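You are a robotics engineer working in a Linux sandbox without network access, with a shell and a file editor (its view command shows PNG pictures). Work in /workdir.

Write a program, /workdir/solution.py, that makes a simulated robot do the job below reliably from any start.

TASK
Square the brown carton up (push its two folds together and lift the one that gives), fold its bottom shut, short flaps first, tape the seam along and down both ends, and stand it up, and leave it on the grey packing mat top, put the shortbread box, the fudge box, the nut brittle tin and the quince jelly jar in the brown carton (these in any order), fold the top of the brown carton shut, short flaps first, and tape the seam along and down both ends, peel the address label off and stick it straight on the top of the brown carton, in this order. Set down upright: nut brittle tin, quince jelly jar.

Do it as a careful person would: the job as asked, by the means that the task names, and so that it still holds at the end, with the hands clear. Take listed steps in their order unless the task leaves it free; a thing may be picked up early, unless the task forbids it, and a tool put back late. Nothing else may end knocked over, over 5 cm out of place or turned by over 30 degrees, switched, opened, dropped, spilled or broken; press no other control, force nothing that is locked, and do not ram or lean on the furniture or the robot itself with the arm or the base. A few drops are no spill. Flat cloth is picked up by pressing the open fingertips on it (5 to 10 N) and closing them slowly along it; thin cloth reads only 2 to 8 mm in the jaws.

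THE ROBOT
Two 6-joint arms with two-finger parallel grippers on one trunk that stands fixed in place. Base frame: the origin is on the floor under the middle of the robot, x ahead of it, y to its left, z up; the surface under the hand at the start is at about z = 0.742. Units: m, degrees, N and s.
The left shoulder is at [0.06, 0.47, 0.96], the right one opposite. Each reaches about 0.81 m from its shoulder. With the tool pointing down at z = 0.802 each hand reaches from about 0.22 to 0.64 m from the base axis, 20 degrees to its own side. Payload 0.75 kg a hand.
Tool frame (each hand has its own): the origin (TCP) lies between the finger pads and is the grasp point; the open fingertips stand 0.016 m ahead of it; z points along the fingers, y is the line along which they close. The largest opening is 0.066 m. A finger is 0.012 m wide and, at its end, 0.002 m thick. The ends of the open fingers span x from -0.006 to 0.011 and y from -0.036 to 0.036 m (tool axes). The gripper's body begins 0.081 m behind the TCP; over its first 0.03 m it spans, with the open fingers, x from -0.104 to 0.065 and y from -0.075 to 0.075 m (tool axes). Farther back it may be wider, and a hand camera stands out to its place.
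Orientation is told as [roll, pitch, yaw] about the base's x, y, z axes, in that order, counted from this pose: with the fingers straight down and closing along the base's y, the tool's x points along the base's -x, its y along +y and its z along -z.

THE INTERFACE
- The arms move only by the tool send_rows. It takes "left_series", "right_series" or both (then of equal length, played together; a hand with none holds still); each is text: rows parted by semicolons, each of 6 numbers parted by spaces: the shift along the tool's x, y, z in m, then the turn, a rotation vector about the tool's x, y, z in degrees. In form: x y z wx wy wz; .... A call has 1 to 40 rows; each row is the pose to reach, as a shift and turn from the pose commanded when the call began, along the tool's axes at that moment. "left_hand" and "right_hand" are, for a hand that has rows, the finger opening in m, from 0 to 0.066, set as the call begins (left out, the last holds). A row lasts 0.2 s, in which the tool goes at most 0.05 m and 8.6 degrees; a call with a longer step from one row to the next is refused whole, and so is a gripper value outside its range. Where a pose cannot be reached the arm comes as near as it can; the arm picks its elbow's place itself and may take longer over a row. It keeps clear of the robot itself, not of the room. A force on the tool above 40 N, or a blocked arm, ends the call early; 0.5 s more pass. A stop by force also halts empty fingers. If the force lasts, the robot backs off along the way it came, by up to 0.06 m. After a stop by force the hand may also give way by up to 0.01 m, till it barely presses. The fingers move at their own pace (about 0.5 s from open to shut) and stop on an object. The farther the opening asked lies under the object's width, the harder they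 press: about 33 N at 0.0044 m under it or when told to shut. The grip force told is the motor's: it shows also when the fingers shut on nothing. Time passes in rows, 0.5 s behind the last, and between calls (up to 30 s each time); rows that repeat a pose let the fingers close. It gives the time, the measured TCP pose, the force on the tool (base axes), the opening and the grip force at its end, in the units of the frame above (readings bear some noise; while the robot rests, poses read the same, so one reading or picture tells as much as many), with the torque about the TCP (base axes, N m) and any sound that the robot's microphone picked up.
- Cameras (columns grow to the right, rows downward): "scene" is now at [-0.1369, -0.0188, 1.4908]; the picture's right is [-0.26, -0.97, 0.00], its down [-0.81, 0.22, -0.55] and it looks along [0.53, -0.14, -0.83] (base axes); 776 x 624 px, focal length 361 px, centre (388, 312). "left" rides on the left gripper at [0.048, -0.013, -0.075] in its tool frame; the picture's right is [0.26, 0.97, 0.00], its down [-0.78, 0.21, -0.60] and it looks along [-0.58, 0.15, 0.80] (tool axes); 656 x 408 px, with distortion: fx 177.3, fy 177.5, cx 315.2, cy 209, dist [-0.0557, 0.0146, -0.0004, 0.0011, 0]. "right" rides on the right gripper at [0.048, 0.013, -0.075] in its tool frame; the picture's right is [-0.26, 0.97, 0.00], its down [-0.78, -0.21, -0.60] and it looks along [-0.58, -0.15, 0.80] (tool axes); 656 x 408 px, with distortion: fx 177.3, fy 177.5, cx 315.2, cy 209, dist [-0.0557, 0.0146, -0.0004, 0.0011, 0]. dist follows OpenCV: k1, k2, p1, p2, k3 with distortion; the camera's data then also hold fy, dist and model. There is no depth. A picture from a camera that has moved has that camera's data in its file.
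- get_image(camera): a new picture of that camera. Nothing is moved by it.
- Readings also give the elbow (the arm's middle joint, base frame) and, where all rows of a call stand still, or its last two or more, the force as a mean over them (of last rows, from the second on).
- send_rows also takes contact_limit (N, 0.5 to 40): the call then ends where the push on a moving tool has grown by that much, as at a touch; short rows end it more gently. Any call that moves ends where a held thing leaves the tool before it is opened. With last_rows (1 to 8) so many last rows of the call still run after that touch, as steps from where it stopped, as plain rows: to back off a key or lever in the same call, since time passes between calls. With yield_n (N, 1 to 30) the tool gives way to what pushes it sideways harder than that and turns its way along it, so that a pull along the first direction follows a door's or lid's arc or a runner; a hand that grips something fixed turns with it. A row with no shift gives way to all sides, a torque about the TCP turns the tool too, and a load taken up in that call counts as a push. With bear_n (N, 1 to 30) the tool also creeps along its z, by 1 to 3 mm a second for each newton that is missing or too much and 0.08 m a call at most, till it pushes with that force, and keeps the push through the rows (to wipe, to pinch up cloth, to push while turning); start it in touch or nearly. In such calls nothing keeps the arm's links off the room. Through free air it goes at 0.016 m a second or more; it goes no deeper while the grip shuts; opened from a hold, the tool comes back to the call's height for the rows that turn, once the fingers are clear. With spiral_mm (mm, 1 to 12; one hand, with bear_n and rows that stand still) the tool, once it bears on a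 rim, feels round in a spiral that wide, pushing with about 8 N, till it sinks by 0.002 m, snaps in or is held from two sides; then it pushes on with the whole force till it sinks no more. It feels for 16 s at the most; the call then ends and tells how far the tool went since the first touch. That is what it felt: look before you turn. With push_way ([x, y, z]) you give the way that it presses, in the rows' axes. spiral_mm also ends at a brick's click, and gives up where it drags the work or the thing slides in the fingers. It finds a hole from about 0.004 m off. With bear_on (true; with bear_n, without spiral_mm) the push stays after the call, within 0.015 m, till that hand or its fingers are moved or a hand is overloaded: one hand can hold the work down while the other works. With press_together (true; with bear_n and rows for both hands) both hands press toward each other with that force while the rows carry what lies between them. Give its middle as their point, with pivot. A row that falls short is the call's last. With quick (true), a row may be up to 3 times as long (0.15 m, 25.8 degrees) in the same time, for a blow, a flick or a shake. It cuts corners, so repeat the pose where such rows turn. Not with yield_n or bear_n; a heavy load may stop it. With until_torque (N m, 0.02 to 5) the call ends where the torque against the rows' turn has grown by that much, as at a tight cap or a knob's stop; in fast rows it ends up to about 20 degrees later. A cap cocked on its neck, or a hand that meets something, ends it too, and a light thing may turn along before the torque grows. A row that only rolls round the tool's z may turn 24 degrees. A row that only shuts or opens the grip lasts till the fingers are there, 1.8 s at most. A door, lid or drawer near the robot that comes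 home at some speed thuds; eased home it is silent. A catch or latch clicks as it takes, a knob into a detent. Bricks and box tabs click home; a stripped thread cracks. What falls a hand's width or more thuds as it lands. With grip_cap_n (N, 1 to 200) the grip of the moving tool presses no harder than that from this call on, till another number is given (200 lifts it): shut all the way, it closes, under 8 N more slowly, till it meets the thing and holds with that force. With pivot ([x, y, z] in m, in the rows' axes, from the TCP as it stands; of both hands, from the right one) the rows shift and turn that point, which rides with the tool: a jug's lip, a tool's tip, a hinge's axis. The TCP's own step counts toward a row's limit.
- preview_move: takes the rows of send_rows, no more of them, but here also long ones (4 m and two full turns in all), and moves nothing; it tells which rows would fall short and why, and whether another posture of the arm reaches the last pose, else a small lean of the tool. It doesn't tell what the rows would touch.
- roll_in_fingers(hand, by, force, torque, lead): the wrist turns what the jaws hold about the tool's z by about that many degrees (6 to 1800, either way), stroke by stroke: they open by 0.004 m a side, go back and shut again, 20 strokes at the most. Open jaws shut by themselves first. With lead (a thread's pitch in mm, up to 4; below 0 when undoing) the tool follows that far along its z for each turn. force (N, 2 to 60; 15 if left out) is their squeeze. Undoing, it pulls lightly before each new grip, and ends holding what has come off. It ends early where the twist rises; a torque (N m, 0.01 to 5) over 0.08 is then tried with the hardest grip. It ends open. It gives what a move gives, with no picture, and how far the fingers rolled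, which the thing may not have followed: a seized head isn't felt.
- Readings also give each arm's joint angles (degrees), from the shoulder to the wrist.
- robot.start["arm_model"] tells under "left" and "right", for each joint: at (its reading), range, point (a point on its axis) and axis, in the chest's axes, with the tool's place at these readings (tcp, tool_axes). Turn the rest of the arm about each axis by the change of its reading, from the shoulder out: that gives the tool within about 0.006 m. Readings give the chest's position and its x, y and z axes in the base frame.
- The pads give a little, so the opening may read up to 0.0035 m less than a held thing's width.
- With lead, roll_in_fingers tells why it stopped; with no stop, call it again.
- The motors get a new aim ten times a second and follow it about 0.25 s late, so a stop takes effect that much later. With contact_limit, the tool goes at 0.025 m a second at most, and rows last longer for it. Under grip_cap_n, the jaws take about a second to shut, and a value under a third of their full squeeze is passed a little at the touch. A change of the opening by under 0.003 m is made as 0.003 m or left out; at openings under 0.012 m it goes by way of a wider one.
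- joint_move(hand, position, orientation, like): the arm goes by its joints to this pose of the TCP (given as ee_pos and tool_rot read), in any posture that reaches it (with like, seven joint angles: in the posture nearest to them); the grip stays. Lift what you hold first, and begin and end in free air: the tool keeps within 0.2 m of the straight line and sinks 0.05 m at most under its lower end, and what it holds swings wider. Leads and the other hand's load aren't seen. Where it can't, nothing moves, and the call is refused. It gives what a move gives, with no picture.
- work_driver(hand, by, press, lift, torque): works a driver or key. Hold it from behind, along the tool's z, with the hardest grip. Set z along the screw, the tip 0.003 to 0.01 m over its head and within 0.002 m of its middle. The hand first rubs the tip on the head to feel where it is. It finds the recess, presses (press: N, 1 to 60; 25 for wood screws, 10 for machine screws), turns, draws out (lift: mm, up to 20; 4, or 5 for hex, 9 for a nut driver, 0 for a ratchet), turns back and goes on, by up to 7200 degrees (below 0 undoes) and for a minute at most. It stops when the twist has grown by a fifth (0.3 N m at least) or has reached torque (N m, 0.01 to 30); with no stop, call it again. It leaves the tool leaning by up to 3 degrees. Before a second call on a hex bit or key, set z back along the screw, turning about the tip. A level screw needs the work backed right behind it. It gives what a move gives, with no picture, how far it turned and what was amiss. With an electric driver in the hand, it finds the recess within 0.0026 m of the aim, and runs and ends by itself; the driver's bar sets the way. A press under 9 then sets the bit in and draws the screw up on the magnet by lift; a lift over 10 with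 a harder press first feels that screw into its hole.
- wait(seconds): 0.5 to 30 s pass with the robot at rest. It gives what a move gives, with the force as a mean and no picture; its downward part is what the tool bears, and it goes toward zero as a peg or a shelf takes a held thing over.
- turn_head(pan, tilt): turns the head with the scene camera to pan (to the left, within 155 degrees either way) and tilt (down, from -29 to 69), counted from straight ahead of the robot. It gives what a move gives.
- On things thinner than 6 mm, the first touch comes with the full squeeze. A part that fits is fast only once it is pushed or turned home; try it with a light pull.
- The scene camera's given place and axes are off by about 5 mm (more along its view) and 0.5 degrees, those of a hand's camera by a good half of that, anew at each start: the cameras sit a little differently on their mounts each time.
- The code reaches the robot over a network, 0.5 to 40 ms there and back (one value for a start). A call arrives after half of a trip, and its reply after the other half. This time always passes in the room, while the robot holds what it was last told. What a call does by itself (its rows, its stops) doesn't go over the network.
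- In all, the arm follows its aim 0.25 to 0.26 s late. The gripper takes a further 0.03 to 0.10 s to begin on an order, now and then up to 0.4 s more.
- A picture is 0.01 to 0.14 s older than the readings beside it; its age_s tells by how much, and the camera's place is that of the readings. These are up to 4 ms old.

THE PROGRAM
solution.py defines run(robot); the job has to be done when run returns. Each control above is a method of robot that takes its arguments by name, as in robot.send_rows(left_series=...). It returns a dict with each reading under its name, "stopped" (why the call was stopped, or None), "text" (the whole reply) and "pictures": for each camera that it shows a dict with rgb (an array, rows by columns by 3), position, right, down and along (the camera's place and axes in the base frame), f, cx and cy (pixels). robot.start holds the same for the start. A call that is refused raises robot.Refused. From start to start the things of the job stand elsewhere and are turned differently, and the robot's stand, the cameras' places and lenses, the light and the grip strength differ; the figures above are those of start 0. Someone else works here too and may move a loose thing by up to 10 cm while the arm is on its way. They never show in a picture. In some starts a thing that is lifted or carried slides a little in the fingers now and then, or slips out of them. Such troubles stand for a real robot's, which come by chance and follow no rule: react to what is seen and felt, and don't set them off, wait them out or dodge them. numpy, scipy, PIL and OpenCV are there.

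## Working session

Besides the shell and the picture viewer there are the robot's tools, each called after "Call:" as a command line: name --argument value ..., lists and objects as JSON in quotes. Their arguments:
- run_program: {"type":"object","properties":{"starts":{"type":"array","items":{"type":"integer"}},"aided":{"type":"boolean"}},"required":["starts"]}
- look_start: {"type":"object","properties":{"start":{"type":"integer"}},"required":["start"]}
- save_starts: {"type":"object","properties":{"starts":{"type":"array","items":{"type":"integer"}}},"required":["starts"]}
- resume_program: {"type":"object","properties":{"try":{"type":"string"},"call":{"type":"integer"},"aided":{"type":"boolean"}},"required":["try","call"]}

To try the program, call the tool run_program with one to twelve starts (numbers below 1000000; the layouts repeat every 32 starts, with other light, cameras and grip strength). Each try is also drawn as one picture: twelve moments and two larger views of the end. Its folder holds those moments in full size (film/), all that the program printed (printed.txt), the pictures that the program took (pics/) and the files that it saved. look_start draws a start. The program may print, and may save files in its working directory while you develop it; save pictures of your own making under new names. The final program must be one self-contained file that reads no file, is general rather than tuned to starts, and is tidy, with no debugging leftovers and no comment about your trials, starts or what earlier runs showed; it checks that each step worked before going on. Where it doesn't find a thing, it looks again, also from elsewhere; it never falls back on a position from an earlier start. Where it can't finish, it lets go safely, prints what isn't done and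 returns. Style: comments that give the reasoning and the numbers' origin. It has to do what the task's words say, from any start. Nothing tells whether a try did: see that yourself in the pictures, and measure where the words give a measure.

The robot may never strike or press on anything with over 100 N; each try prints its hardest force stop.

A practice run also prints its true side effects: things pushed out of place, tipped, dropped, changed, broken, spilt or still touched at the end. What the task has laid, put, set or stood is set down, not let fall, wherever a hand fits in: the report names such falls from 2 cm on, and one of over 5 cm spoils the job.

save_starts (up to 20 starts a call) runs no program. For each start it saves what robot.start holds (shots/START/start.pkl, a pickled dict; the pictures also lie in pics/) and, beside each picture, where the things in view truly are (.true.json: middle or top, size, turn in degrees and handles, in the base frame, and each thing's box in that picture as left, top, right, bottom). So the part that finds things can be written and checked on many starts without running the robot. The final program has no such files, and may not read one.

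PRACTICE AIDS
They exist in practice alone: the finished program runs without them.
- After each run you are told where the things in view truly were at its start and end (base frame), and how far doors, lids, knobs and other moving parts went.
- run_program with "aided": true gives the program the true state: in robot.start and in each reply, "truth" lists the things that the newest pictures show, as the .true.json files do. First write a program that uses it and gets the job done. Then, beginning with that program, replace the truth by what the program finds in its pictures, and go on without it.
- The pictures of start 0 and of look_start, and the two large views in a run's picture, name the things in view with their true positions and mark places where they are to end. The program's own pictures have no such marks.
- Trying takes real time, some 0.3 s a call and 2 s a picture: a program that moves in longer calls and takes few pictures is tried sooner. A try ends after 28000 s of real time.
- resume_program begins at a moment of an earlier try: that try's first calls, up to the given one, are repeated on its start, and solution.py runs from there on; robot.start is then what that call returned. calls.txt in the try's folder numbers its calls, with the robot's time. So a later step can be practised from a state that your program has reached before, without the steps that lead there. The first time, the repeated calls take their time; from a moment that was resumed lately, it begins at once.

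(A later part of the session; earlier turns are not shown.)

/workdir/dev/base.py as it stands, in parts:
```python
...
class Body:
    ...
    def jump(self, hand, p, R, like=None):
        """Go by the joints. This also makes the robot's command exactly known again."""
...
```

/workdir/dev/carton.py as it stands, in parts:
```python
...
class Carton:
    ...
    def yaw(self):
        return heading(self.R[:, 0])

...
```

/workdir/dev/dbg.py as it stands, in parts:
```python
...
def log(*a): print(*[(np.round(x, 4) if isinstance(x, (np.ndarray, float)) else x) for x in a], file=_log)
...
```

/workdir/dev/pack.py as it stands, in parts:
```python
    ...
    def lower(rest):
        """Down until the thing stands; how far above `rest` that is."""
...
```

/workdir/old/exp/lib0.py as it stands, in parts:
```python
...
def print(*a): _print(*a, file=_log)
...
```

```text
truly, at the start (base frame, m): grey packing mat top top [0.51, -0.16, 0.741], turned -90.0 degrees; shortbread box middle [0.382, 0.192, 0.76], turned -84.0 degrees; brown carton inside top [0.404, -0.125, 0.82], turned -90.0 degrees; fudge box middle [0.392, 0.074, 0.759], turned 177.0 degrees; nut brittle tin middle [0.562, 0.076, 0.771], turned -173.0 degrees; quince jelly jar middle [0.522, 0.167, 0.769], turned -105.0 degrees; address label middle [0.666, 0.173, 0.815], turned -98.0 degrees; brown carton left bottom flap middle [0.364, -0.09, 0.75], turned to 0.0 degrees (shut 90.0, open 0.0); brown carton front bottom flap middle [0.36, -0.125, 0.743], turned to 0.0 degrees (shut 90.0, open 0.0); brown carton left wall middle [0.449, -0.09, 0.75], turned to 2.0 degrees (shut 90.0, open 0.0); brown carton back bottom flap middle [0.36, -0.275, 0.752], turned to 0.0 degrees (shut 90.0, open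 0.0); brown carton back wall middle [0.449, -0.275, 0.752], turned to 178.0 degrees (shut 90.0, open 0.0); brown carton left top flap middle [0.534, -0.09, 0.75], turned to 0.0 degrees (shut 90.0, open 0.0); brown carton front top flap middle [0.537, -0.125, 0.743], turned to 0.0 degrees (shut 90.0, open 0.0); brown carton back top flap middle [0.537, -0.275, 0.752], turned to 0.0 degrees (shut 90.0, open 0.0)
truly, at the end (base frame, m): brown carton middle [0.47, -0.199, 0.794], turned 147.0 degrees; address label middle [0.521, -0.106, 0.847], turned -122.0 degrees; red tape gun middle [0.501, -0.479, 0.769], turned 0.0 degrees; yellow dot key middle [0.371, -0.755, 0.749], turned 0.0 degrees; blue dot key middle [0.43, -0.755, 0.749], turned 0.0 degrees; brown carton front top flap middle [0.491, -0.167, 0.844], turned to 90.1 degrees (shut 90.0, open 0.0); pink dot key middle [0.475, -0.755, 0.749], turned 0.0 degrees
truly, parts that move: brown carton left bottom flap turns from 90 (shut) to 0 (open) degrees: 0 at the start, 0 to 172 on the way, 89.7 at the end; brown carton front bottom flap turns from 90 (shut) to 0 (open) degrees: 0 at the start, -10.2 to 90.9 on the way, 90 at the end; brown carton left wall turns from 90 (shut) to 0 (open) degrees: 2 at the start, 2 to 123.9 on the way, 88.4 at the end; brown carton back bottom flap turns from 90 (shut) to 0 (open) degrees: 0 at the start, -13.2 to 90.8 on the way, 90 at the end; brown carton back wall turns from 90 (shut) to 0 (open) degrees: 178 at the start, 54.9 to 178 on the way, 91.6 at the end; brown carton left top flap turns from 90 (shut) to 0 (open) degrees: 0 at the start, -106.2 to 136.3 on the way, 90 at the end; brown carton front top flap turns from 90 (shut) to 0 (open) degrees: 0 at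 the start, -99.2 to 90.3 on the way, 90.1 at the end; brown carton back top flap turns from 90 (shut) to 0 (open) degrees: 0 at the start, -102.6 to 90.3 on the way, 90.3 at the end
Could not stick the label on: stopped (right hand): the arm was blocked (hand on the other arm); the commanded pose is now the measured one.
While backing off: stopped in row 3 (right hand): the force on the tool passed its limit at 40 N (the readings are from after the stop) (hand on the other arm); the commanded pose is now the measured one.

start 19: the program ran to its end; ended at 1638 s after 1006 calls; force stops 1, the hardest at 42 N; side effects: none; picture: runs/081_start19/film.png
truly, at the start (base frame, m): grey packing mat top top [0.46, -0.16, 0.741], turned -90.0 degrees; shortbread box middle [0.349, 0.22, 0.76], turned 33.0 degrees; brown carton inside top [0.393, -0.146, 0.82], turned -61.0 degrees; fudge box middle [0.383, 0.103, 0.758], turned 106.0 degrees; nut brittle tin middle [0.503, 0.116, 0.771], turned 51.0 degrees; quince jelly jar middle [0.523, 0.213, 0.769], turned -24.0 degrees; address label middle [0.66, 0.147, 0.815], turned -116.0 degrees; brown carton left bottom flap middle [0.341, -0.134, 0.75], turned to 0.0 degrees (shut 90.0, open 0.0); brown carton front bottom flap middle [0.354, -0.167, 0.743], turned to 0.0 degrees (shut 90.0, open 0.0); brown carton left wall middle [0.415, -0.093, 0.75], turned to 2.0 degrees (shut 90.0, open 0.0); brown carton left top flap middle [0.489, -0.052, 0.75], turned to 0.0 degrees (shut 90.0, open 0.0); brown carton back bottom flap middle [0.427, -0.298, 0.752], turned to 0.0 degrees (shut 90.0, open 0.0); brown carton front top flap middle [0.51, -0.081, 0.743], turned to 0.0 degrees (shut 90.0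, open 0.0); brown carton back wall middle [0.505, -0.255, 0.752], turned to 178.0 degrees (shut 90.0, open 0.0)
truly, at the end (base frame, m): brown carton middle [0.41, -0.21, 0.794], turned 143.0 degrees; address label middle [0.466, -0.12, 0.846], turned -125.0 degrees; red tape gun middle [0.452, -0.474, 0.769], turned 4.0 degrees; yellow dot key middle [0.321, -0.755, 0.749], turned 0.0 degrees; blue dot key middle [0.38, -0.755, 0.749], turned 0.0 degrees; brown carton front top flap middle [0.433, -0.18, 0.844], turned to 90.2 degrees (shut 90.0, open 0.0); pink dot key middle [0.425, -0.755, 0.749], turned 0.0 degrees; red dot key middle [0.487, -0.755, 0.749], turned 0.0 degrees
truly, parts that move: brown carton left bottom flap turns from 90 (shut) to 0 (open) degrees: 0 at the start, 0 to 172 on the way, 89.7 at the end; brown carton front bottom flap turns from 90 (shut) to 0 (open) degrees: 0 at the start, -12.8 to 90.6 on the way, 90 at the end; brown carton left wall turns from 90 (shut) to 0 (open) degrees: 2 at the start, 2 to 123.1 on the way, 87.4 at the end; brown carton left top flap turns from 90 (shut) to 0 (open) degrees: 0 at the start, -103.5 to 136.4 on the way, 90 at the end; brown carton back bottom flap turns from 90 (shut) to 0 (open) degrees: 0 at the start, -16.9 to 90.6 on the way, 90 at the end; brown carton front top flap turns from 90 (shut) to 0 (open) degrees: 0 at the start, -98.3 to 90.3 on the way, 90.2 at the end; brown carton back wall turns from 90 (shut) to 0 (open) degrees: 178 at the start, 56.2 to 178 on the way, 92.6 at the end; brown carton back top flap turns from 90 (shut) to 0 (open) degrees: 0 at the start, -111.7 to 90.3 on the way, 90.3 at the end
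Could not fold the bottom's short flaps: stopped in row 9 (right hand): the force on the tool passed its limit at 42 N (the readings are from after the stop); the commanded pose is now the measured one.
Could not shut and tape the top: the strip of tape has a gap.
Could not shut and tape the top: the strip of tape has a gap.
The tape may be short in places.
Could not stick the label on: the label feeder is not where it was.
Could not stick the label on: the label feeder is not where it was.

start 14: the program ran to its end; ended at 634 s after 380 calls; force stops 0; side effects: none; picture: runs/081_start14/film.png
truly, at the start (base frame, m): brown carton middle [0.41, 0.015, 0.743], turned -90.0 degrees; grey packing mat top top [0.41, -0.06, 0.741], turned -90.0 degrees; shortbread box middle [0.325, 0.3, 0.76], turned -2.0 degrees; brown carton inside top [0.365, 0.015, 0.82], turned -90.0 degrees; fudge box middle [0.285, 0.201, 0.758], turned 89.0 degrees; nut brittle tin middle [0.405, 0.205, 0.771], turned -90.0 degrees; quince jelly jar middle [0.435, 0.3, 0.769], turned -90.0 degrees; address label middle [0.53, 0.25, 0.815], turned -90.0 degrees; brown carton front bottom flap middle [0.321, 0.015, 0.743], turned to 0.0 degrees (shut 90.0, open 0.0); brown carton back bottom flap middle [0.321, -0.135, 0.752], turned to 0.0 degrees (shut 90.0, open 0.0); brown carton left bottom flap middle [0.325, 0.05, 0.75], turned to 0.0 degrees (shut 90.0, open 0.0); brown carton back wall middle [0.41, -0.135, 0.752], turned to 178.0 degrees (shut 90.0, open 0.0); brown carton left wall middle [0.41, 0.05, 0.75], turned to 2.0 degrees (shut 90.0, open 0.0); brown carton front top flap middle [0.499, 0.015, 0.743], turned to 0.0 degrees (shut 90.0, open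 0.0); brown carton left top flap middle [0.495, 0.05, 0.75], turned to 0.0 degrees (shut 90.0, open 0.0); brown carton back top flap middle [0.499, -0.135, 0.752], turned to 0.0 degrees (shut 90.0, open 0.0)
truly, at the end (base frame, m): brown carton middle [0.415, -0.153, 0.868], turned -35.0 degrees; grey packing mat top top [0.41, -0.06, 0.741], turned -90.0 degrees; shortbread box middle [0.325, 0.3, 0.76], turned -2.0 degrees; brown carton inside top [0.459, -0.09, 0.912], turned -35.0 degrees; fudge box middle [0.285, 0.201, 0.758], turned 89.0 degrees; nut brittle tin middle [0.405, 0.205, 0.771], turned -90.0 degrees; quince jelly jar middle [0.435, 0.3, 0.769], turned -90.0 degrees; address label middle [0.53, 0.25, 0.815], turned -90.0 degrees; yellow dot key middle [0.271, -0.655, 0.749], turned 0.0 degrees; blue dot key middle [0.33, -0.655, 0.749], turned 0.0 degrees; pink dot key middle [0.375, -0.655, 0.749], turned 0.0 degrees; red tape gun middle [0.444, -0.381, 0.769], turned 37.0 degrees; brown carton front bottom flap middle [0.416, -0.151, 0.957], turned to 2.4 degrees (shut 90.0, open 0.0); red dot key middle [0.437, -0.655, 0.749], turned 0.0 degrees; green dot key middle [0.489, -0.655, 0.749], turned 0.0 degrees; purple dot key middle [0.534, -0.655, 0.749], turned 0.0 degrees
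truly, parts that move: brown carton front bottom flap turns from 90 (shut) to 0 (open) degrees: 0 at the start, -3.8 to 28.8 on the way, 2.4 at the end; brown carton back bottom flap turns from 90 (shut) to 0 (open) degrees: 0 at the start, -11.9 to 90.6 on the way, 52.6 at the end; brown carton left bottom flap turns from 90 (shut) to 0 (open) degrees: 0 at the start, -1.2 to 172 on the way, 103.1 at the end; brown carton back wall turns from 90 (shut) to 0 (open) degrees: 178 at the start, 45 to 178 on the way, 92.6 at the end; brown carton left wall turns from 90 (shut) to 0 (open) degrees: 2 at the start, 2 to 135 on the way, 87.4 at the end; brown carton front top flap turns from 90 (shut) to 0 (open) degrees: 0 at the start, -1.4 to 2 on the way, -0 at the end; brown carton left top flap turns from 90 (shut) to 0 (open) degrees: 0 at the start, 0 to 0.2 on the way, 0.2 at the end; brown carton back top flap turns from 90 (shut) to 0 (open) degrees: 0 at the start, 0 to 17.4 on the way, 6.4 at the end
Could not square the carton up: the right hand has no way to lift the fold.
Could not shut and tape the bottom: a long flap still stands open.
Could not shut and tape the bottom: a long flap still stands open.
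Could not shut and tape the bottom: a long flap still stands open.
Could not shut and tape the bottom: a long flap still stands open.
```

```bash
cd /workdir; grep -h 'MARK 13' runs/081*/log.txt; ./lg 5 'MARK 2' 34 150; ./lg 8 'MARK 2' 60 150 | tail -36
```

```text
=== MARK 13  call 779 t 1267 real 2333
=== MARK 13  call 735 t 1192 real 2255
=== MARK 13  call 823 t 1390 real 2505
=== MARK 13  call 1003 t 1638 real 3201
== runs/081_start5
=== MARK 2 square the carton up call 58 t 72 real 131
PLACE room 6 nr 85 c[480 -220 748] yaw-112 zt90 sk2 f[0 0 0 0 0 0 0 0]
r drag_the_carton room 15 [15, 0, 0] [30 5 120 5 41 -17] 
#60 SEE c[388 -257 750] yaw-89 zt90 sk4 f[0 0 0 0 0 0 0 0] shown .27 err[-0 1 2 0 2] f[0 0 0 0]
#63 dragged c[478 -213 748] yaw-100 zt90 sk2 f[0 0 0 0 0 0 0 0] | r e[-4 1 3] F[-8 -4 12] w66
#66 SEE c[480 -215 747] yaw-100 zt90 sk2 f[0 0 0 0 0 0 0 0] shown .27 err[3 -1 -0 -0 -0] f[-0 0 0 0]
--- sub 2 call 67 t 89 real 162
PLACE room 6 nr 85 c[480 -220 747] yaw-112 zt90 sk2 f[0 0 0 0 0 0 0 0]
r drag_the_carton room 24 [15, 0, 0] [30 21 96 2 48 -8] 
#69 SEE c[480 -215 747] yaw-100 zt90 sk2 f[0 0 0 0 0 0 0 0] shown .26 err[2 -1 -1 -0 -0] f[-0 0 0 0]
#71 dragged c[479 -214 748] yaw-106 zt90 sk2 f[0 0 0 0 0 0 0 0] | r e[-1 2 4] F[-9 -4 15] w66
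#74 SEE c[482 -216 747] yaw-106 zt90 sk2 f[0 0 0 0 0 0 0 0] shown .27 err[3 -1 -0 -0 -0] f[-0 0 0 0]
--- sub 2 call 75 t 103 real 187
PLACE room 6 nr 85 c[480 -220 747] yaw-112 zt90 sk2 f[0 0 0 0 0 0 0 0]
r drag_the_carton room 25 [15, 0, 0] [30 21 96 1 48 -4] 
#77 SEE c[482 -215 747] yaw-106 zt90 sk2 f[0 0 0 0 0 0 0 0] shown .26 err[3 -0 -1 0 -0] f[-0 0 0 0]
#82 dragged c[482 -216 748] yaw-109 zt90 sk2 f[0 0 0 0 0 0 0 0] | r e[2 0 4] F[6 4 1] w66
#85 SEE c[482 -219 747] yaw-109 zt90 sk2 f[0 0 0 0 0 0 0 0] shown .27 err[4 -1 -0 -1 -0] f[-0 0 0 0]
--- sub 2 call 86 t 118 real 212
PLACE room 6 nr 85 c[480 -220 747] yaw-112 zt90 sk2 f[0 0 0 0 0 0 0 0]
r lift_the_fold room 17 [58, 62] [-11 -3 152 107 43 125] 
l pin_the_ledge room 10 [-10, 48] [74 37 75 -51 42 -14] 
#88 SEE c[480 -217 748] yaw-108 zt90 sk2 f[0 0 0 0 0 0 0 0] shown .22 err[2 1 1 0 1] f[-0 0 0 0]
1.3 1.0 -.3 -.6 .3 .8 -1.4 -1.4 -1.1 mat .7391 ledge .0032
#105 pin c[491 -221 748] yaw-109 zt90 sk2 f[0 0 0 -0 -1 0 0 0] | l e[-5 -3 3] F[-4 5 15] w0
#106 SEE c[491 -223 748] yaw-109 zt90 sk2 f[0 0 0 0 0 0 0 0] shown .24 err[1 -0 0 -0 1] f[0 0 0 0]
r lift_the_fold room 17 [58, 62] [-13 0 148 100 45 127] 
#114 under .7391 c[493 -221 750] yaw-109 zt90 sk4 f[0 0 0 -0 -1 0 0 0] | l e[-4 -4 3] F[-2 1 13] w0 r e[5 -6 1] F[-3 -3 -4] w60
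#115 th10 c[493 -220 759] yaw-109 zt90 sk11 f[0 0 0 -0 -1 0 0 0] | l e[-4 -4 3] F[-2 2 13] w0 r e[4 -3 1] F[2 -2 -6] w60
#116 th20 c[495 -216 772] yaw-108 zt90 sk20 f[0 0 0 -0 -1 0 0 0] | l e[-4 -4 3] F[-2 2 14] w0 r e[4 -2 1] F[-1 -0 -7] w60
#117 th40 c[498 -205 793] yaw-108 zt90 sk39 f[0 0 0 -0 -1 0 0 0] | l e[-4 -3 3] F[-2 1 13] w0 r e[3 -4 -1] F[-3 -0 -5] w60
#118 SEE c[498 -209 793] yaw-109 zt90 sk40 f[0 0 0 0 0 0 0 0] shown .24 err[1 -3 1 -1 1] f[0 0 0 0]
#119 th110 c[525 -127 816] yaw-108 zt90 sk109 f[0 0 0 -0 -1 0 0 0] | l e[-4 -3 3] F[-2 1 12] w0 r e[3 -4 4] F[-4 -3 3] w60
#120 th114 of 114 c[527 -121 814] yaw-108 zt90 sk114 f[0 0 0 -0 -1 0 0 0] | l e[-4 -3 3] F[-2 1 13] w0 r e[3 -1 3] F[-5 -3 3] w60
#128 th40 c[499 -200 793] yaw-109 zt90 sk40 f[-0 0 0 0 0 0 0 0] | l e[-1 -2 3] F[-1 3 15] w0 r e[3 -4 0] F[-1 -2 -6] w60
#129 SEE c[495 -205 793] yaw-110 zt90 sk40 f[0 0 0 0 0 0 0 0] shown .25 err[2 -1 0 -1 0] f[0 0 0 0]
#130 th110 c[527 -121 816] yaw-109 zt90 sk110 f[-0 0 0 0 0 0 0 0] | l e[-1 -2 3] F[-2 2 15] w0 r e[4 -3 2] F[-3 -4 2] w60
#137 th132 of 132 c[535 -98 800] yaw-109 zt90 sk132 f[-0 0 0 0 0 0 0 0] | l e[-1 -2 3] F[-2 2 15] w0 r e[4 -3 2] F[-4 -4 3] w60
#138 held c[535 -97 800] yaw-109 zt90 sk133 f[-0 0 0 0 0 0 0 0] | l e[-1 -3 3] F[-1 2 15] w0 r e[4 -1 2] F[-2 -3 2] w60
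#139 back c[518 -147 820] yaw-109 zt90 sk89 f[-0 0 0 0 0 0 0 0] | l e[-1 -3 3] F[-1 2 15] w0 r e[-0 1 1] F[1 -0 2] w60
#140 SEE c[513 -150 820] yaw-110 zt90 sk89 f[0 0 0 0 0 0 0 0] shown .24 err[1 0 -0 -1 0] f[0 0 0 0]
#145 SEE c[590 -105 820] yaw-86 zt90 sk94 f[0 0 0 0 0 0 0 0] shown .10 err[283 -612 -146 -60 14] f[3 0 0 0]
#146 SEE c[667 -227 797] yaw178 zt90 sk44 f[0 0 0 0 0 0 0 0] shown .15 err[360 -733 -168 13 -57] f[-0 0 0 0]
#149 SEE c[668 -152 797] yaw178 zt90 sk44 f[0 0 0 0 0 0 0 0] shown .14 err[362 -658 -167 12 -57] f[-0 0 0 0]
--- sub 2 call 150 t 240 real 474
r lift_the_fold room 14 [58, 62] [57 32 95 117 -72 -147] 
l pin_the_ledge room -180 None None 
STUCK 150 square the carton up the left hand has no way to pin the ledge
#152 SEE c[667 -152 797] yaw178 zt90 sk44 f[0 0 0 0 0 0 0 0] shown .15 err[362 -658 -167 12 -57] f[-0 0 0 0]
#153 SEE c[667 -151 797] yaw178 zt90 sk44 f[0 0 0 0 0 0 0 0] shown .14 err[362 -657 -167 12 -57] f[-0 0 0 0]
#156 SEE c[668 -123 797] yaw179 zt90 sk44 f[0 0 0 0 0 0 0 0] shown .14 err[363 -629 -167 13 -57] f[-0 0 0 0]
#157 thing nut brittle tin [430 69 55] score 1.24 err[2 0 0]
#157 thing quince jelly jar [473 139 0] score 1.18 err[2 -1 0]
#157 thing fudge box [331 28 79] score 1.07 err[3 1 -0]
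#157 thing shortbread box [347 137 144] score 1.03 err[3 0 -0]
#157 thing label feeder [601 87 335] score 1.12 err[2 -1 -0]
#157 thing tape gun [534 -547 0] score 1.08 err[-5 3 1]
r lift_the_fold room 2 [45, 62] [58 39 74 -47 75 18] <- q2 at 17/18
l pin_the_ledge room -180 None None 
STUCK 157 square the carton up the left hand has no way to pin the ledge
#159 SEE c[667 -121 797] yaw180 zt90 sk44 f[0 0 0 0 0 0 0 0] shown .14 err[362 -627 -167 13 -57] f[-0 0 0 0]
#160 SEE c[667 -151 797] yaw178 zt90 sk44 f[0 0 0 0 0 0 0 0] shown .15 err[362 -657 -167 12 -57] f[-0 0 0 0]
#163 SEE c[668 -153 797] yaw178 zt90 sk44 f[0 0 0 0 0 0 0 0] shown .15 err[363 -659 -167 12 -57] f[-0 0 0 0]
#164 thing nut brittle tin [430 69 55] score 1.24 err[2 0 0]
#164 thing quince jelly jar [473 139 0] score 1.19 err[2 -1 0]
#164 thing fudge box [331 28 78] score 1.07 err[3 1 -1]
#164 thing shortbread box [347 137 143] score 1.06 err[3 0 -1]
#164 thing label feeder [601 87 335] score 1.11 err[2 -1 -0]
#164 thing tape gun [534 -547 0] score 1.07 err[-5 3 1]
r lift_the_fold room 2 [58, 62] [62 43 75 -59 80 26] <- q2 at 17/18
```

```bash
cd /workdir && sed -n 140,146p runs/081_start8/calls.txt | tr '\n' ';'; ls runs/081_start8/film | tr '\n' ' '; grep -E 'pin_the|TEXT|STOP|jump' runs/081_start8/log.txt | head -6 | cut -c1-200; sed -n '/ back c/,$p' runs/081_start2/log.txt | head -9 | cut -c1-170;  grep -E 'pin_the' runs/081_start2/log.txt | head -1; python3 tmp/V.py '081_start8/views/0140_carton.pkl' '081_start8/views/0145_carton.pkl'
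```

```text
140 200.2 s get_image;141 204.9 s send_rows;142 206.6 s send_rows;143 208.8 s joint_move;144 211.5 s joint_move;145 211.5 s get_image;146 213.7 s get_image;00_0s.png 01_35s.png 02_72s.png 03_100s.png 04_134s.png 05_168s.png 06_211s.png 07_241s.png 08_272s.png 09_298s.png 10_312s.png 11_328s.png STOP 75 stopped in row 7 (right hand): the force on the tool changed by as much as was asked; the commanded pose now l
l pin_the_ledge room 8 [-10, 48] [76 40 70 -51 48 -12] 
l pin_the_ledge room -180 None None 
l pin_the_ledge room -180 None None 
l pin_the_ledge room -180 None None 
l pin_the_ledge room -180 None None 
#117 back c[520 -101 820] yaw-116 zt90 sk89 f[-0 0 0 0 0 0 0 0] | l e[-0 -3 3] F[-2 4 16] w0 r e[1 1 0] F[2 1 4] w60
#118 SEE c[519 -98 820] yaw-116 zt90 sk89 f[0 0 0 0 0 0 0 0] shown 0.22 err[1 -0 -0 1 0] f[0 0 0 0]
#123 SEE c[435 -21 816] yaw-109 zt90 sk71 f[0 0 0 0 0 0 0 0] shown 0.04 err[140 -90 -31 68 -4] f[-1 -1 -0 0]
#124 SEE c[369 -22 802] yaw178 zt90 sk49 f[0 0 0 0 0 0 0 0] shown 0.14 err[74 -92 -46 -5 -26] f[-1 -1 -0 0]
#127 SEE c[352 -16 779] yaw-178 zt90 sk27 f[0 0 0 0 0 0 0 0] shown 0.14 err[57 -86 -68 -0 -48] f[-1 -1 -0 0]
--- sub 2  call 128 t 197 real 368
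r lift_the_fold room -54 [45, 62] [94 46 61 -37 100 36] <- obst0 pt[-0.02  0.08 -0.08] at 4/18
STUCK 128 square the carton up the right hand has no way to lift the fold
#130 SEE c[353 50 777] yaw179 zt90 sk26 f[0 0 0 0 0 0 0 0] shown 0.14 err[58 -20 -70 -4 -50] f[-1 -1 -0 0]
l pin_the_ledge room 11 [0, 48] [73 29 90 -58 44 -1] 
```

View /workdir/tmp/m.png

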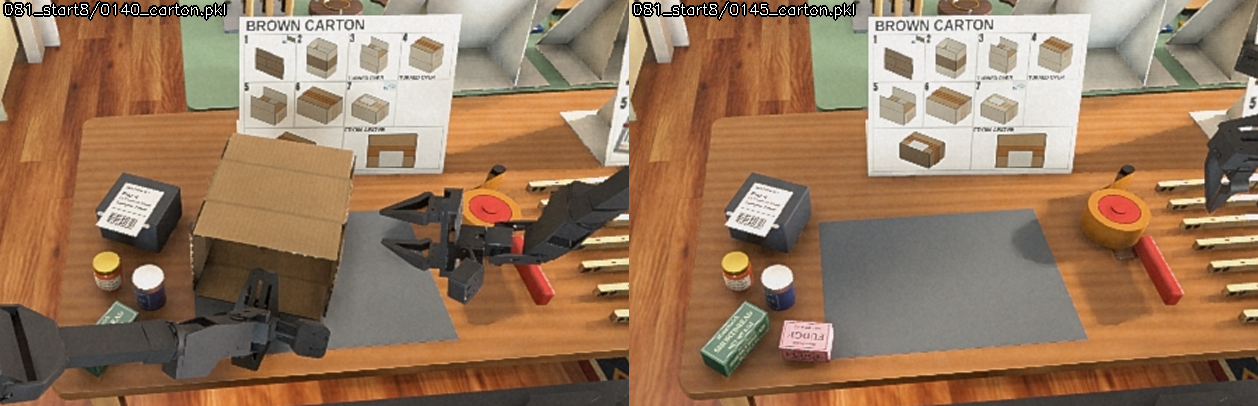

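```bash
cd /workdir && for d in runs/081_*; do echo "${d#runs/081_start}: $(grep -E 'pin_the' $d/log.txt | head -1 | cut -c22-34) $(grep -oE 'ledge -?[0-9.]+$' $d/log.txt | tr '\n' ' ') $(grep -E '^#[0-9]+ (pin|th1[1-3]. of|back) ' $d/log.txt | sed -E 's/^#[0-9]+ ([a-z0-9]+( of [0-9]+)?) .* sk([0-9]+) .*l e\[([^]]*)\].*/\1 s\3 [\4]/' | head -7 | tr '\n' ' ')"; done; python3 - <<'E'
import cv2
a=cv2.imread('/workdir/runs/081_start8/film/06_211s.png'); print(a.shape); cv2.imwrite('/workdir/tmp/m.png',cv2.resize(a,None,fx=800/a.shape[1],fy=800/a.shape[1]))
E
```

```text
10: 6 [-20, 48] [ ledge 0.0029  pin s2 [-5 -1 3] th129 of 129 s130 [-3 -1 3] back s86 [-3 -1 3] 
11: 7 [-10, 45] [ ledge 0.003  pin s2 [-5 -1 3] th135 of 135 s135 [-3 -1 3] back s92 [-3 -2 3] 
14: 14 [0, 48] [6 ledge 0.0028 ledge 0.0028  pin s2 [-2 -3 3] pin s2 [-1 -1 3] th135 of 135 s135 [2 -1 3] back s92 [3 -2 3] 
15: 4 [-20, 45] [ ledge 0.0029  pin s2 [-1 -0 3] th126 of 126 s126 [1 0 3] back s82 [1 -0 3] 
16: 8 [-10, 45] [ ledge 0.0044  pin s2 [-3 -3 5] th123 of 123 s123 [-2 -3 5] back s77 [-2 -3 5] th123 of 123 s123 [-2 -3 5] back s77 [-1 -3 5] th123 of 123 s124 [-1 -4 5] back s78 [-1 -4 5] 
19: 7 [-10, 45] [ ledge 0.0034  pin s2 [-2 -2 4] th123 of 123 s122 [-1 -2 4] back s76 [-0 -3 4] th123 of 123 s122 [-0 -3 4] back s76 [0 -3 4] th123 of 123 s123 [0 -3 4] back s76 [0 -3 4] 
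2: 11 [0, 48] [7 ledge 0.0029  pin s2 [-2 -2 3] th132 of 132 s132 [-0 -3 3] back s89 [-0 -3 3] 
21: 6 [-20, 45] [ ledge 0.0031  pin s2 [-4 -2 3] th132 of 132 s133 [-3 -3 4] back s90 [-3 -3 4] 
24: 1 [-20, 52] [  
26:   
5: 10 [-10, 48]  ledge 0.0032  pin s2 [-5 -3 3] th114 of 114 s114 [-4 -3 3] back s66 [-4 -4 3] th114 of 114 s114 [-4 -4 3] back s66 [-3 -4 3] th114 of 114 s114 [-3 -4 3] back s66 [-3 -4 3] 
8: 8 [-10, 48] [ ledge 0.0027  pin s2 [-2 -2 3] th132 of 132 s132 [-1 -2 3] back s89 [-1 -3 3] 
(400, 640, 3)
```

View /workdir/tmp/m.png

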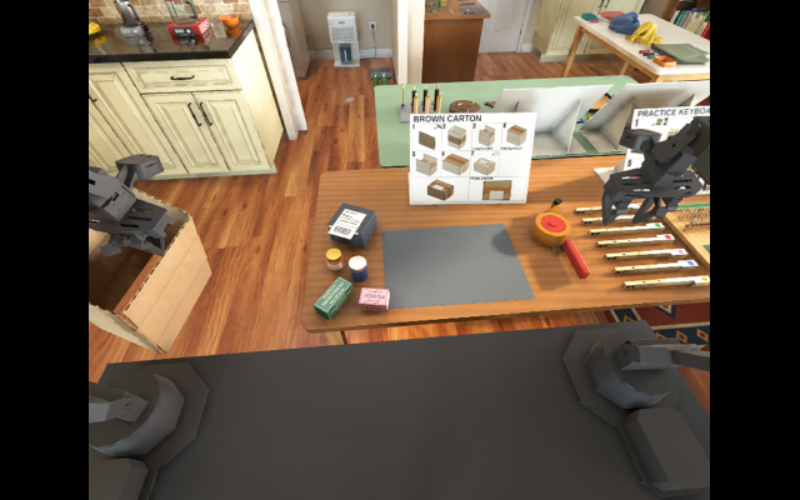

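```bash
cd /workdir
python3 - <<'E'
import re,glob
for d in sorted(glob.glob('runs/081_*')):
    t=open(d+'/log.txt').read()
    o=re.findall(r'PLACE room \S+ nr \d+ c\[(\S+) (\S+) \S+ yaw(\S+).*\nr drag_the_carton room \S+ (\[.*?\]).*\n(?:jump.*\n)?#\d+ SEE c\[(\S+) (\S+) \S+ yaw(\S+).*\n#\d+ dragged c\[(\S+) (\S+) \S+ yaw(\S+)',t)
    print(d[14:],' | '.join('%s>%s:%s d%.0f'%(x[6],x[2],x[9],((int(x[0])-int(x[4]))**2+(int(x[1])-int(x[5]))**2)**.5) for x in o))
E
./lg 24 'pin_the_ledge' 9 170; ./lg 14 'ledge' 14 150 | grep -E 'PLACE|pin_|lift_|SEE|STUCK'; ./lg 26 'MARK 1' 22 130
```

```text
10 -122>-112:-114 d64
11 -90>-112:-104 d135
14 -90>-112:-97 d133 | -94>-112:-104 d6 | -104>-112:-106 d2 | -102>-104:-104 d53
15 -57>-112:-99 d18 | -100>-112:-110 d7
16 -90>-104:-101 d28
19 -60>-104:-93 d26 | -93>-104:-101 d1
2 -111>-112:-112 d37
21 -84>-104:-97 d77 | -97>-104:-102 d9
24 -111>-112:-112 d96
26 
5 -89>-112:-100 d99 | -100>-112:-106 d5 | -106>-112:-109 d5
8 -79>-112:-93 d49 | -94>-112:-105 d10
== runs/081_start24
l pin_the_ledge room 1 [-20, 52] [73 44 64 -47 33 -28] <- q2 at 5/6
#81 SEE c[484 -287 747] yaw-112 zt90 sk2 f[0 0 0 0 0 0 0 0] shown .23 err[2 0 -1 -0 -0] f[-0 0 0 0]
-.5 -.8 .3 -.0 .4 .5 -.1 .3 .2 TEXT 97 left hand out of reach, approached as far as the arm can: row 8 (row 8: joint 2 at its end (1 is at the shoulder); short by .003 m 
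TEXT 98 left hand out of reach, approached as far as the arm can: row 1 (row 1: joint 2 at its end (1 is at the shoulder); short by .027 m and 3.0 degrees)
TEXT 99 left hand out of reach, approached as far as the arm can: row 1 (row 1: joint 2 at its end (1 is at the shoulder); short by .03 m and 3.0 degrees)
TEXT 100 left hand out of reach, approached as far as the arm can: row 1 (row 1: joint 2 at its end (1 is at the shoulder); short by .027 m and 3.0 degrees)
STUCK 100 square the carton up a move keeps falling short
TEXT 102 left hand out of reach, approached as far as the arm can: row 1 (row 1: joint 2 at its end (1 is at the shoulder); short by .0 m and 4.0 degrees)
TEXT 103 left hand out of reach, approached as far as the arm can: row 1 (row 1: joint 2 at its end (1 is at the shoulder); short by .008 m and .0 degrees)
l pin_the_ledge room 14 [0, 48] [68 24 97 -61 41 3] 
#85 SEE c[520 -100 748] yaw-107 zt90 sk2 f[0 0 0 0 0 0 0 0] shown .24 err[2 -0 -0 -0 0] f[-0 0 0 0]
#103 SEE c[539 -120 748] yaw-101 zt90 sk2 f[0 0 0 0 0 0 0 0] shown .26 err[2 -0 -0 -0 0] f[0 0 0 -0]
r lift_the_fold room -41 [45, 62] [9 11 123 72 30 168] <- finger tape gun at 0/18
STUCK 103 square the carton up the right hand has no way to lift the fold
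#109 SEE c[533 -112 748] yaw-102 zt90 sk2 f[0 0 0 0 0 0 0 0] shown .30 err[-4 7 -0 -1 0] f[0 0 0 -0]
== runs/081_start26
=== MARK 1 make room call 60 t 78 real 138
move left nut brittle tin [.6194 .0644 .74] [.3904 .289 .74] -5.9444 [1.2877793685158352, 45, 0, 0]
#63 recheck nut brittle tin [620 64 0] score .25 err[0 -1 0]
STUCK 63 make room the nut brittle tin is not where it was
#69 SEE c[460 -111 745] yaw-90 zt90 sk0 f[0 0 0 0 0 0 0 0] shown .27 err[5 -0 -3 0 -2] f[0 0 0 0]
#70 thing nut brittle tin [620 64 0] score .88 err[0 -1 0]
#70 thing quince jelly jar [507 302 0] score 1.25 err[1 -1 0]
#70 thing fudge box [443 147 111] score 1.12 err[1 0 0]
#70 thing shortbread box [313 218 80] score .94 err[2 1 -0]
#70 thing label feeder [603 198 -0] score 1.15 err[2 -1 -0]
#70 thing tape gun [506 -400 5] score 1.07 err[-5 1 0]
move left nut brittle tin [.6198 .064 .74] [.3904 .289 .74] -5.9513 [1.2877793685158352, 45, 0, 18]
#73 recheck nut brittle tin [619 64 0] score .25 err[0 -1 0]
STUCK 73 make room the nut brittle tin is not where it was
#79 SEE c[460 -111 745] yaw-90 zt90 sk0 f[0 0 0 0 0 0 0 0] shown .27 err[5 0 -3 0 -2] f[0 0 0 0]
#80 thing nut brittle tin [620 64 0] score .89 err[0 -1 0]
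#80 thing quince jelly jar [507 302 0] score 1.26 err[1 -1 0]
#80 thing fudge box [443 147 111] score 1.12 err[1 0 0]
#80 thing shortbread box [313 218 80] score .93 err[2 1 -0]
#80 thing label feeder [603 198 -0] score 1.14 err[2 -1 -0]
#80 thing tape gun [506 -400 5] score 1.07 err[-5 1 0]
move left nut brittle tin [.6198 .0644 .74] [.3904 .289 .74] -5.9262 [-28.712220631484165, 45, 0, 18]
```

```bash
cd /workdir && sed -n '/^#8[0-9] recheck/,$p' runs/081_start26/log.txt | grep -v ' thing [qfsl t]' | head -16 | cut -c1-150; echo; sed -n '/MARK 5/,$p' runs/081_start15/log.txt | grep -vE 'thing|sub|jump|room' | sed -n '12,24p' | cut -c1-175;  echo; sed -n '/MARK 5/,$p' runs/081_start14/log.txt | grep -E 'long_flap|half|shut|SEE|STUCK' | sed -n '8,20p' | cut -c1-175
```

```text
#83 recheck nut brittle tin [620 64 0] score 0.24 err[0 -1 0]
#87 above [624 66 772] y6 t2 | l e[-2 -3 -0] F[-3 3 -1] w66
#88 recheck nut brittle tin [619 64 0] score 0.20 err[-0 -1 0]
#91 grip [623 60 772] y7 t2 | l e[1 -4 7] F[-7 8 4] w50
#93 over [389 292 828] y-16 t2 | l e[1 1 0] F[1 -1 1] w48
STOP 95 stopped in row 4 (left hand): the force on the tool changed by as much as was asked; the commanded pose now li
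#95 down [390 292 772] y-16 t2 | l e[0 0 0] F[2 -1 -2] w48
STOP 96 stopped in row 3 (left hand): the force on the tool changed by as much as was asked; the commanded pose now li
#96 down [391 291 772] y-15 t2 | l e[0 0 0] F[-0 0 0] w48
#100 over [602 69 816] y14 t39 | l e[0 2 -3] F[10 -10 -5] w48
#102 down [607 69 781] y17 t48 | l e[7 2 13] F[-4 5 8] w48
#103 down [607 69 781] y17 t48 | l e[7 2 13] F[-4 5 9] w48
STUCK 103 make room the nut brittle tin does not go down into its place
STOP 105 stopped in row 3 (left hand): the force on the tool changed by as much as was asked; the commanded pose now li
#110 SEE c[454 -114 745] yaw-85 zt90 sk0 f[0 0 0 0 0 0 0 0] shown 0.28 err[5 0 -3 0 -2] f[0 0 0 0]
#111 thing nut brittle tin [578 69 0] score 0.37 err[-17 -7 0]

#183 SEE c[439 -175 867] yaw-34 zt0 sk87 f[0 123 -0 66 0 0 0 0] shown 0.20 err[2 -1 -1 1 0] f[1 -1 -0 -3]
#186 in c[442 -177 868] yaw-36 zt0 sk88 f[-1 99 -0 129 1 0 1 0] | r e[1 1 3] F[-1 0 6] w60
#192 creased c[445 -182 868] yaw-36 zt0 sk88 f[-1 99 -0 172 1 0 0 0] | r e[-0 1 1] F[1 2 3] w7
#197 SEE c[433 -173 867] yaw-35 zt0 sk88 f[0 100 -0 100 0 0 0 0] shown 0.24 err[2 -1 -1 1 1] f[1 1 -0 0]
#200 SEE c[433 -173 867] yaw-35 zt0 sk88 f[0 99 0 100 0 0 0 0] shown 0.24 err[2 -1 -1 1 0] f[1 -0 0 0]
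#201 astride c[436 -174 868] yaw-36 zt0 sk87 f[-1 99 -0 100 1 0 0 0] | r e[-0 -2 -1] F[0 0 2] w50
#202 grip c[436 -174 868] yaw-36 zt0 sk87 f[-1 99 -0 100 1 0 0 0] | r e[-0 -2 -3] F[2 1 7] w2
#203 over c[434 -169 882] yaw-33 zt3 sk87 f[-2 99 -0 100 1 0 0 0] | r e[0 -0 0] F[-4 -3 -3] w2
#204 down c[433 -171 869] yaw-32 zt0 sk87 f[-0 99 -0 100 1 0 0 0] | r e[0 -1 -1] F[-4 -4 -3] w2
#208 SEE c[429 -171 867] yaw-31 zt0 sk86 f[2 100 0 99 0 0 0 0] shown 0.24 err[1 -1 -1 1 -1] f[2 0 0 -1]
#212 SEE c[429 -171 867] yaw-31 zt0 sk86 f[2 100 0 99 0 0 0 0] shown 0.24 err[2 -1 -1 1 -1] f[2 0 0 -1]
#222 half c[436 -167 868] yaw-34 zt0 sk87 f[51 99 51 100 0 0 0 0] | l e[4 2 4] F[-2 8 6] w0 r e[-0 -0 3] F[-5 -5 6] w0
#223 shut c[436 -167 868] yaw-34 zt0 sk87 f[91 99 91 100 0 0 0 0] | l e[3 2 -1] F[2 -3 9] w0 r e[-0 0 3] F[1 1 10] w0

l fold_a_long_flap room 21 [40, 55, 180] [34 38 48 46 61 119] 
r fold_a_long_flap room 15 [0, 45, 0] [28 -16 115 30 42 -43] 
#252 SEE c[463 -114 867] yaw-35 zt0 sk88 f[-3 102 1 104 0 0 0 0] shown 0.30 err[2 -1 -1 0 1] f[-2 1 2 0]
#268 half c[490 -80 870] yaw-35 zt1 sk87 f[11 100 53 104 -1 0 1 0] | l e[-2 -4 7] F[1 -3 3] w0 r e[-1 3 -4] F[-4 -3 0] w0
#269 shut c[497 -72 868] yaw-35 zt0 sk87 f[11 100 78 104 -1 0 1 0] | l e[1 2 5] F[-2 1 14] w0 r e[-2 -2 -7] F[-0 -1 5] w0
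#274 SEE c[501 -75 867] yaw-33 zt0 sk88 f[12 102 44 102 0 0 0 0] shown 0.31 err[2 -1 -1 1 1] f[0 2 -34 -1]
STUCK 275 shut and tape the bottom a long flap still stands open
#277 SEE c[501 -75 867] yaw-33 zt0 sk88 f[12 102 44 102 0 0 0 0] shown 0.31 err[2 -1 -1 1 1] f[0 2 -34 -1]
#280 SEE c[501 -75 867] yaw-33 zt0 sk88 f[12 102 44 102 0 0 0 0] shown 0.31 err[2 -1 -1 0 1] f[0 2 -1 -1]
#288 SEE c[428 -112 867] yaw-38 zt0 sk88 f[4 99 43 102 0 0 0 0] shown 0.31 err[1 -2 -1 0 1] f[-1 -1 -1 -1]
l fold_a_long_flap room 25 [40, 55, 180] [40 33 57 -133 -56 -63] 
r fold_a_long_flap room 26 [20, 55, 180] [20 -16 122 -122 -51 -82] 
#292 SEE c[428 -112 867] yaw-38 zt0 sk89 f[5 99 43 102 0 0 0 0] shown 0.32 err[1 -1 -1 0 2] f[-0 -1 -1 -1]
```

```bash
cd /workdir
sed -n '/^#223 shut/,$p' runs/081_start15/log.txt | grep -vE 'thing|sub' | head -14 | cut -c1-165; for s in 10 11; do grep -B3 -m1 'no way to hold' runs/081_start$s/log.txt | cut -c1-140; done; grep -h 'recheck' runs/081_start{10,19,21}/log.txt | awk '{for(i=1;i<=NF;i++) if($i=="score" && $(i+1)<0.27 && $3!="tape") print}' | cut -c1-90
```

```text
#223 shut c[436 -167 868] yaw-34 zt0 sk87 f[91 99 91 100 0 0 0 0] | l e[3 2 -1] F[2 -3 9] w0 r e[-0 0 3] F[1 1 10] w0
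#228 SEE c[434 -166 867] yaw-35 zt0 sk86 f[51 102 53 102 0 0 0 0] shown 0.29 err[3 -1 -1 -1 -1] f[-1 3 1 2]
PLACE room 6 nr 0 c[434 -166 867] yaw-35 zt0 sk86 f[51 102 53 102 0 0 0 0]
l hold_both_flaps room 6 [55, 50, 180] [53 41 48 36 53 131] 
#235 holding c[431 -176 868] yaw-34 zt0 sk88 f[63 99 63 100 0 0 -3 0] | l e[-0 -1 25] F[2 -4 29] w66
#236 SEE c[429 -176 867] yaw-33 zt0 sk87 f[63 90 90 88 0 0 0 0] shown 0.25 err[3 -1 -1 1 -1] f[-0 -9 27 -12]
STUCK 236 shut and tape the bottom a long flap is not held down
#242 SEE c[365 -173 867] yaw-77 zt0 sk90 f[51 103 51 101 0 0 0 0] shown 0.28 err[2 -1 -1 1 0] f[-1 4 -1 1]
PLACE room -inf None
PLACE room -inf None
STUCK 243 shut and tape the bottom there is no place from which to go on with the carton
#245 SEE c[365 -173 867] yaw-77 zt0 sk91 f[52 103 50 101 0 0 0 0] shown 0.28 err[2 -1 -1 0 1] f[-0 4 -2 1]
PLACE room -inf None
PLACE room -inf None
l fold_a_long_flap room 8 [40, 55, 0] [30 48 62 -100 -56 79] 
r fold_a_long_flap room 23 [20, 55, 180] [-3 2 144 92 65 37] 
l hold_both_flaps room -180 None None 
STUCK 576 shut and tape the top the left hand has no way to hold both flaps
l fold_a_long_flap room 7 [40, 55, 0] [30 48 63 -100 -55 78] 
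r fold_a_long_flap room 22 [20, 55, 180] [-3 3 143 92 67 35] 
l hold_both_flaps room -180 None None 
STUCK 545 shut and tape the top the left hand has no way to hold both flaps
#474 recheck nut brittle tin [418 -4 0] score 0.03 err[53 -78 0]
#425 recheck fudge box [319 44 25] score 0.20 err[-2 1 1]
#448 recheck fudge box [322 44 24] score 0.25 err[0 1 -0]
#471 recheck fudge box [322 44 24] score 0.26 err[0 1 0]
#474 recheck fudge box [331 48 23] score 0.10 err[15 -26 -0]
#518 recheck fudge box [317 -8 76] score 0.24 err[-1 1 -0]
#521 recheck fudge box [322 -5 76] score 0.26 err[3 4 -0]
#639 recheck quince jelly jar [317 -10 61] score 0.24 err[1 0 0]
```

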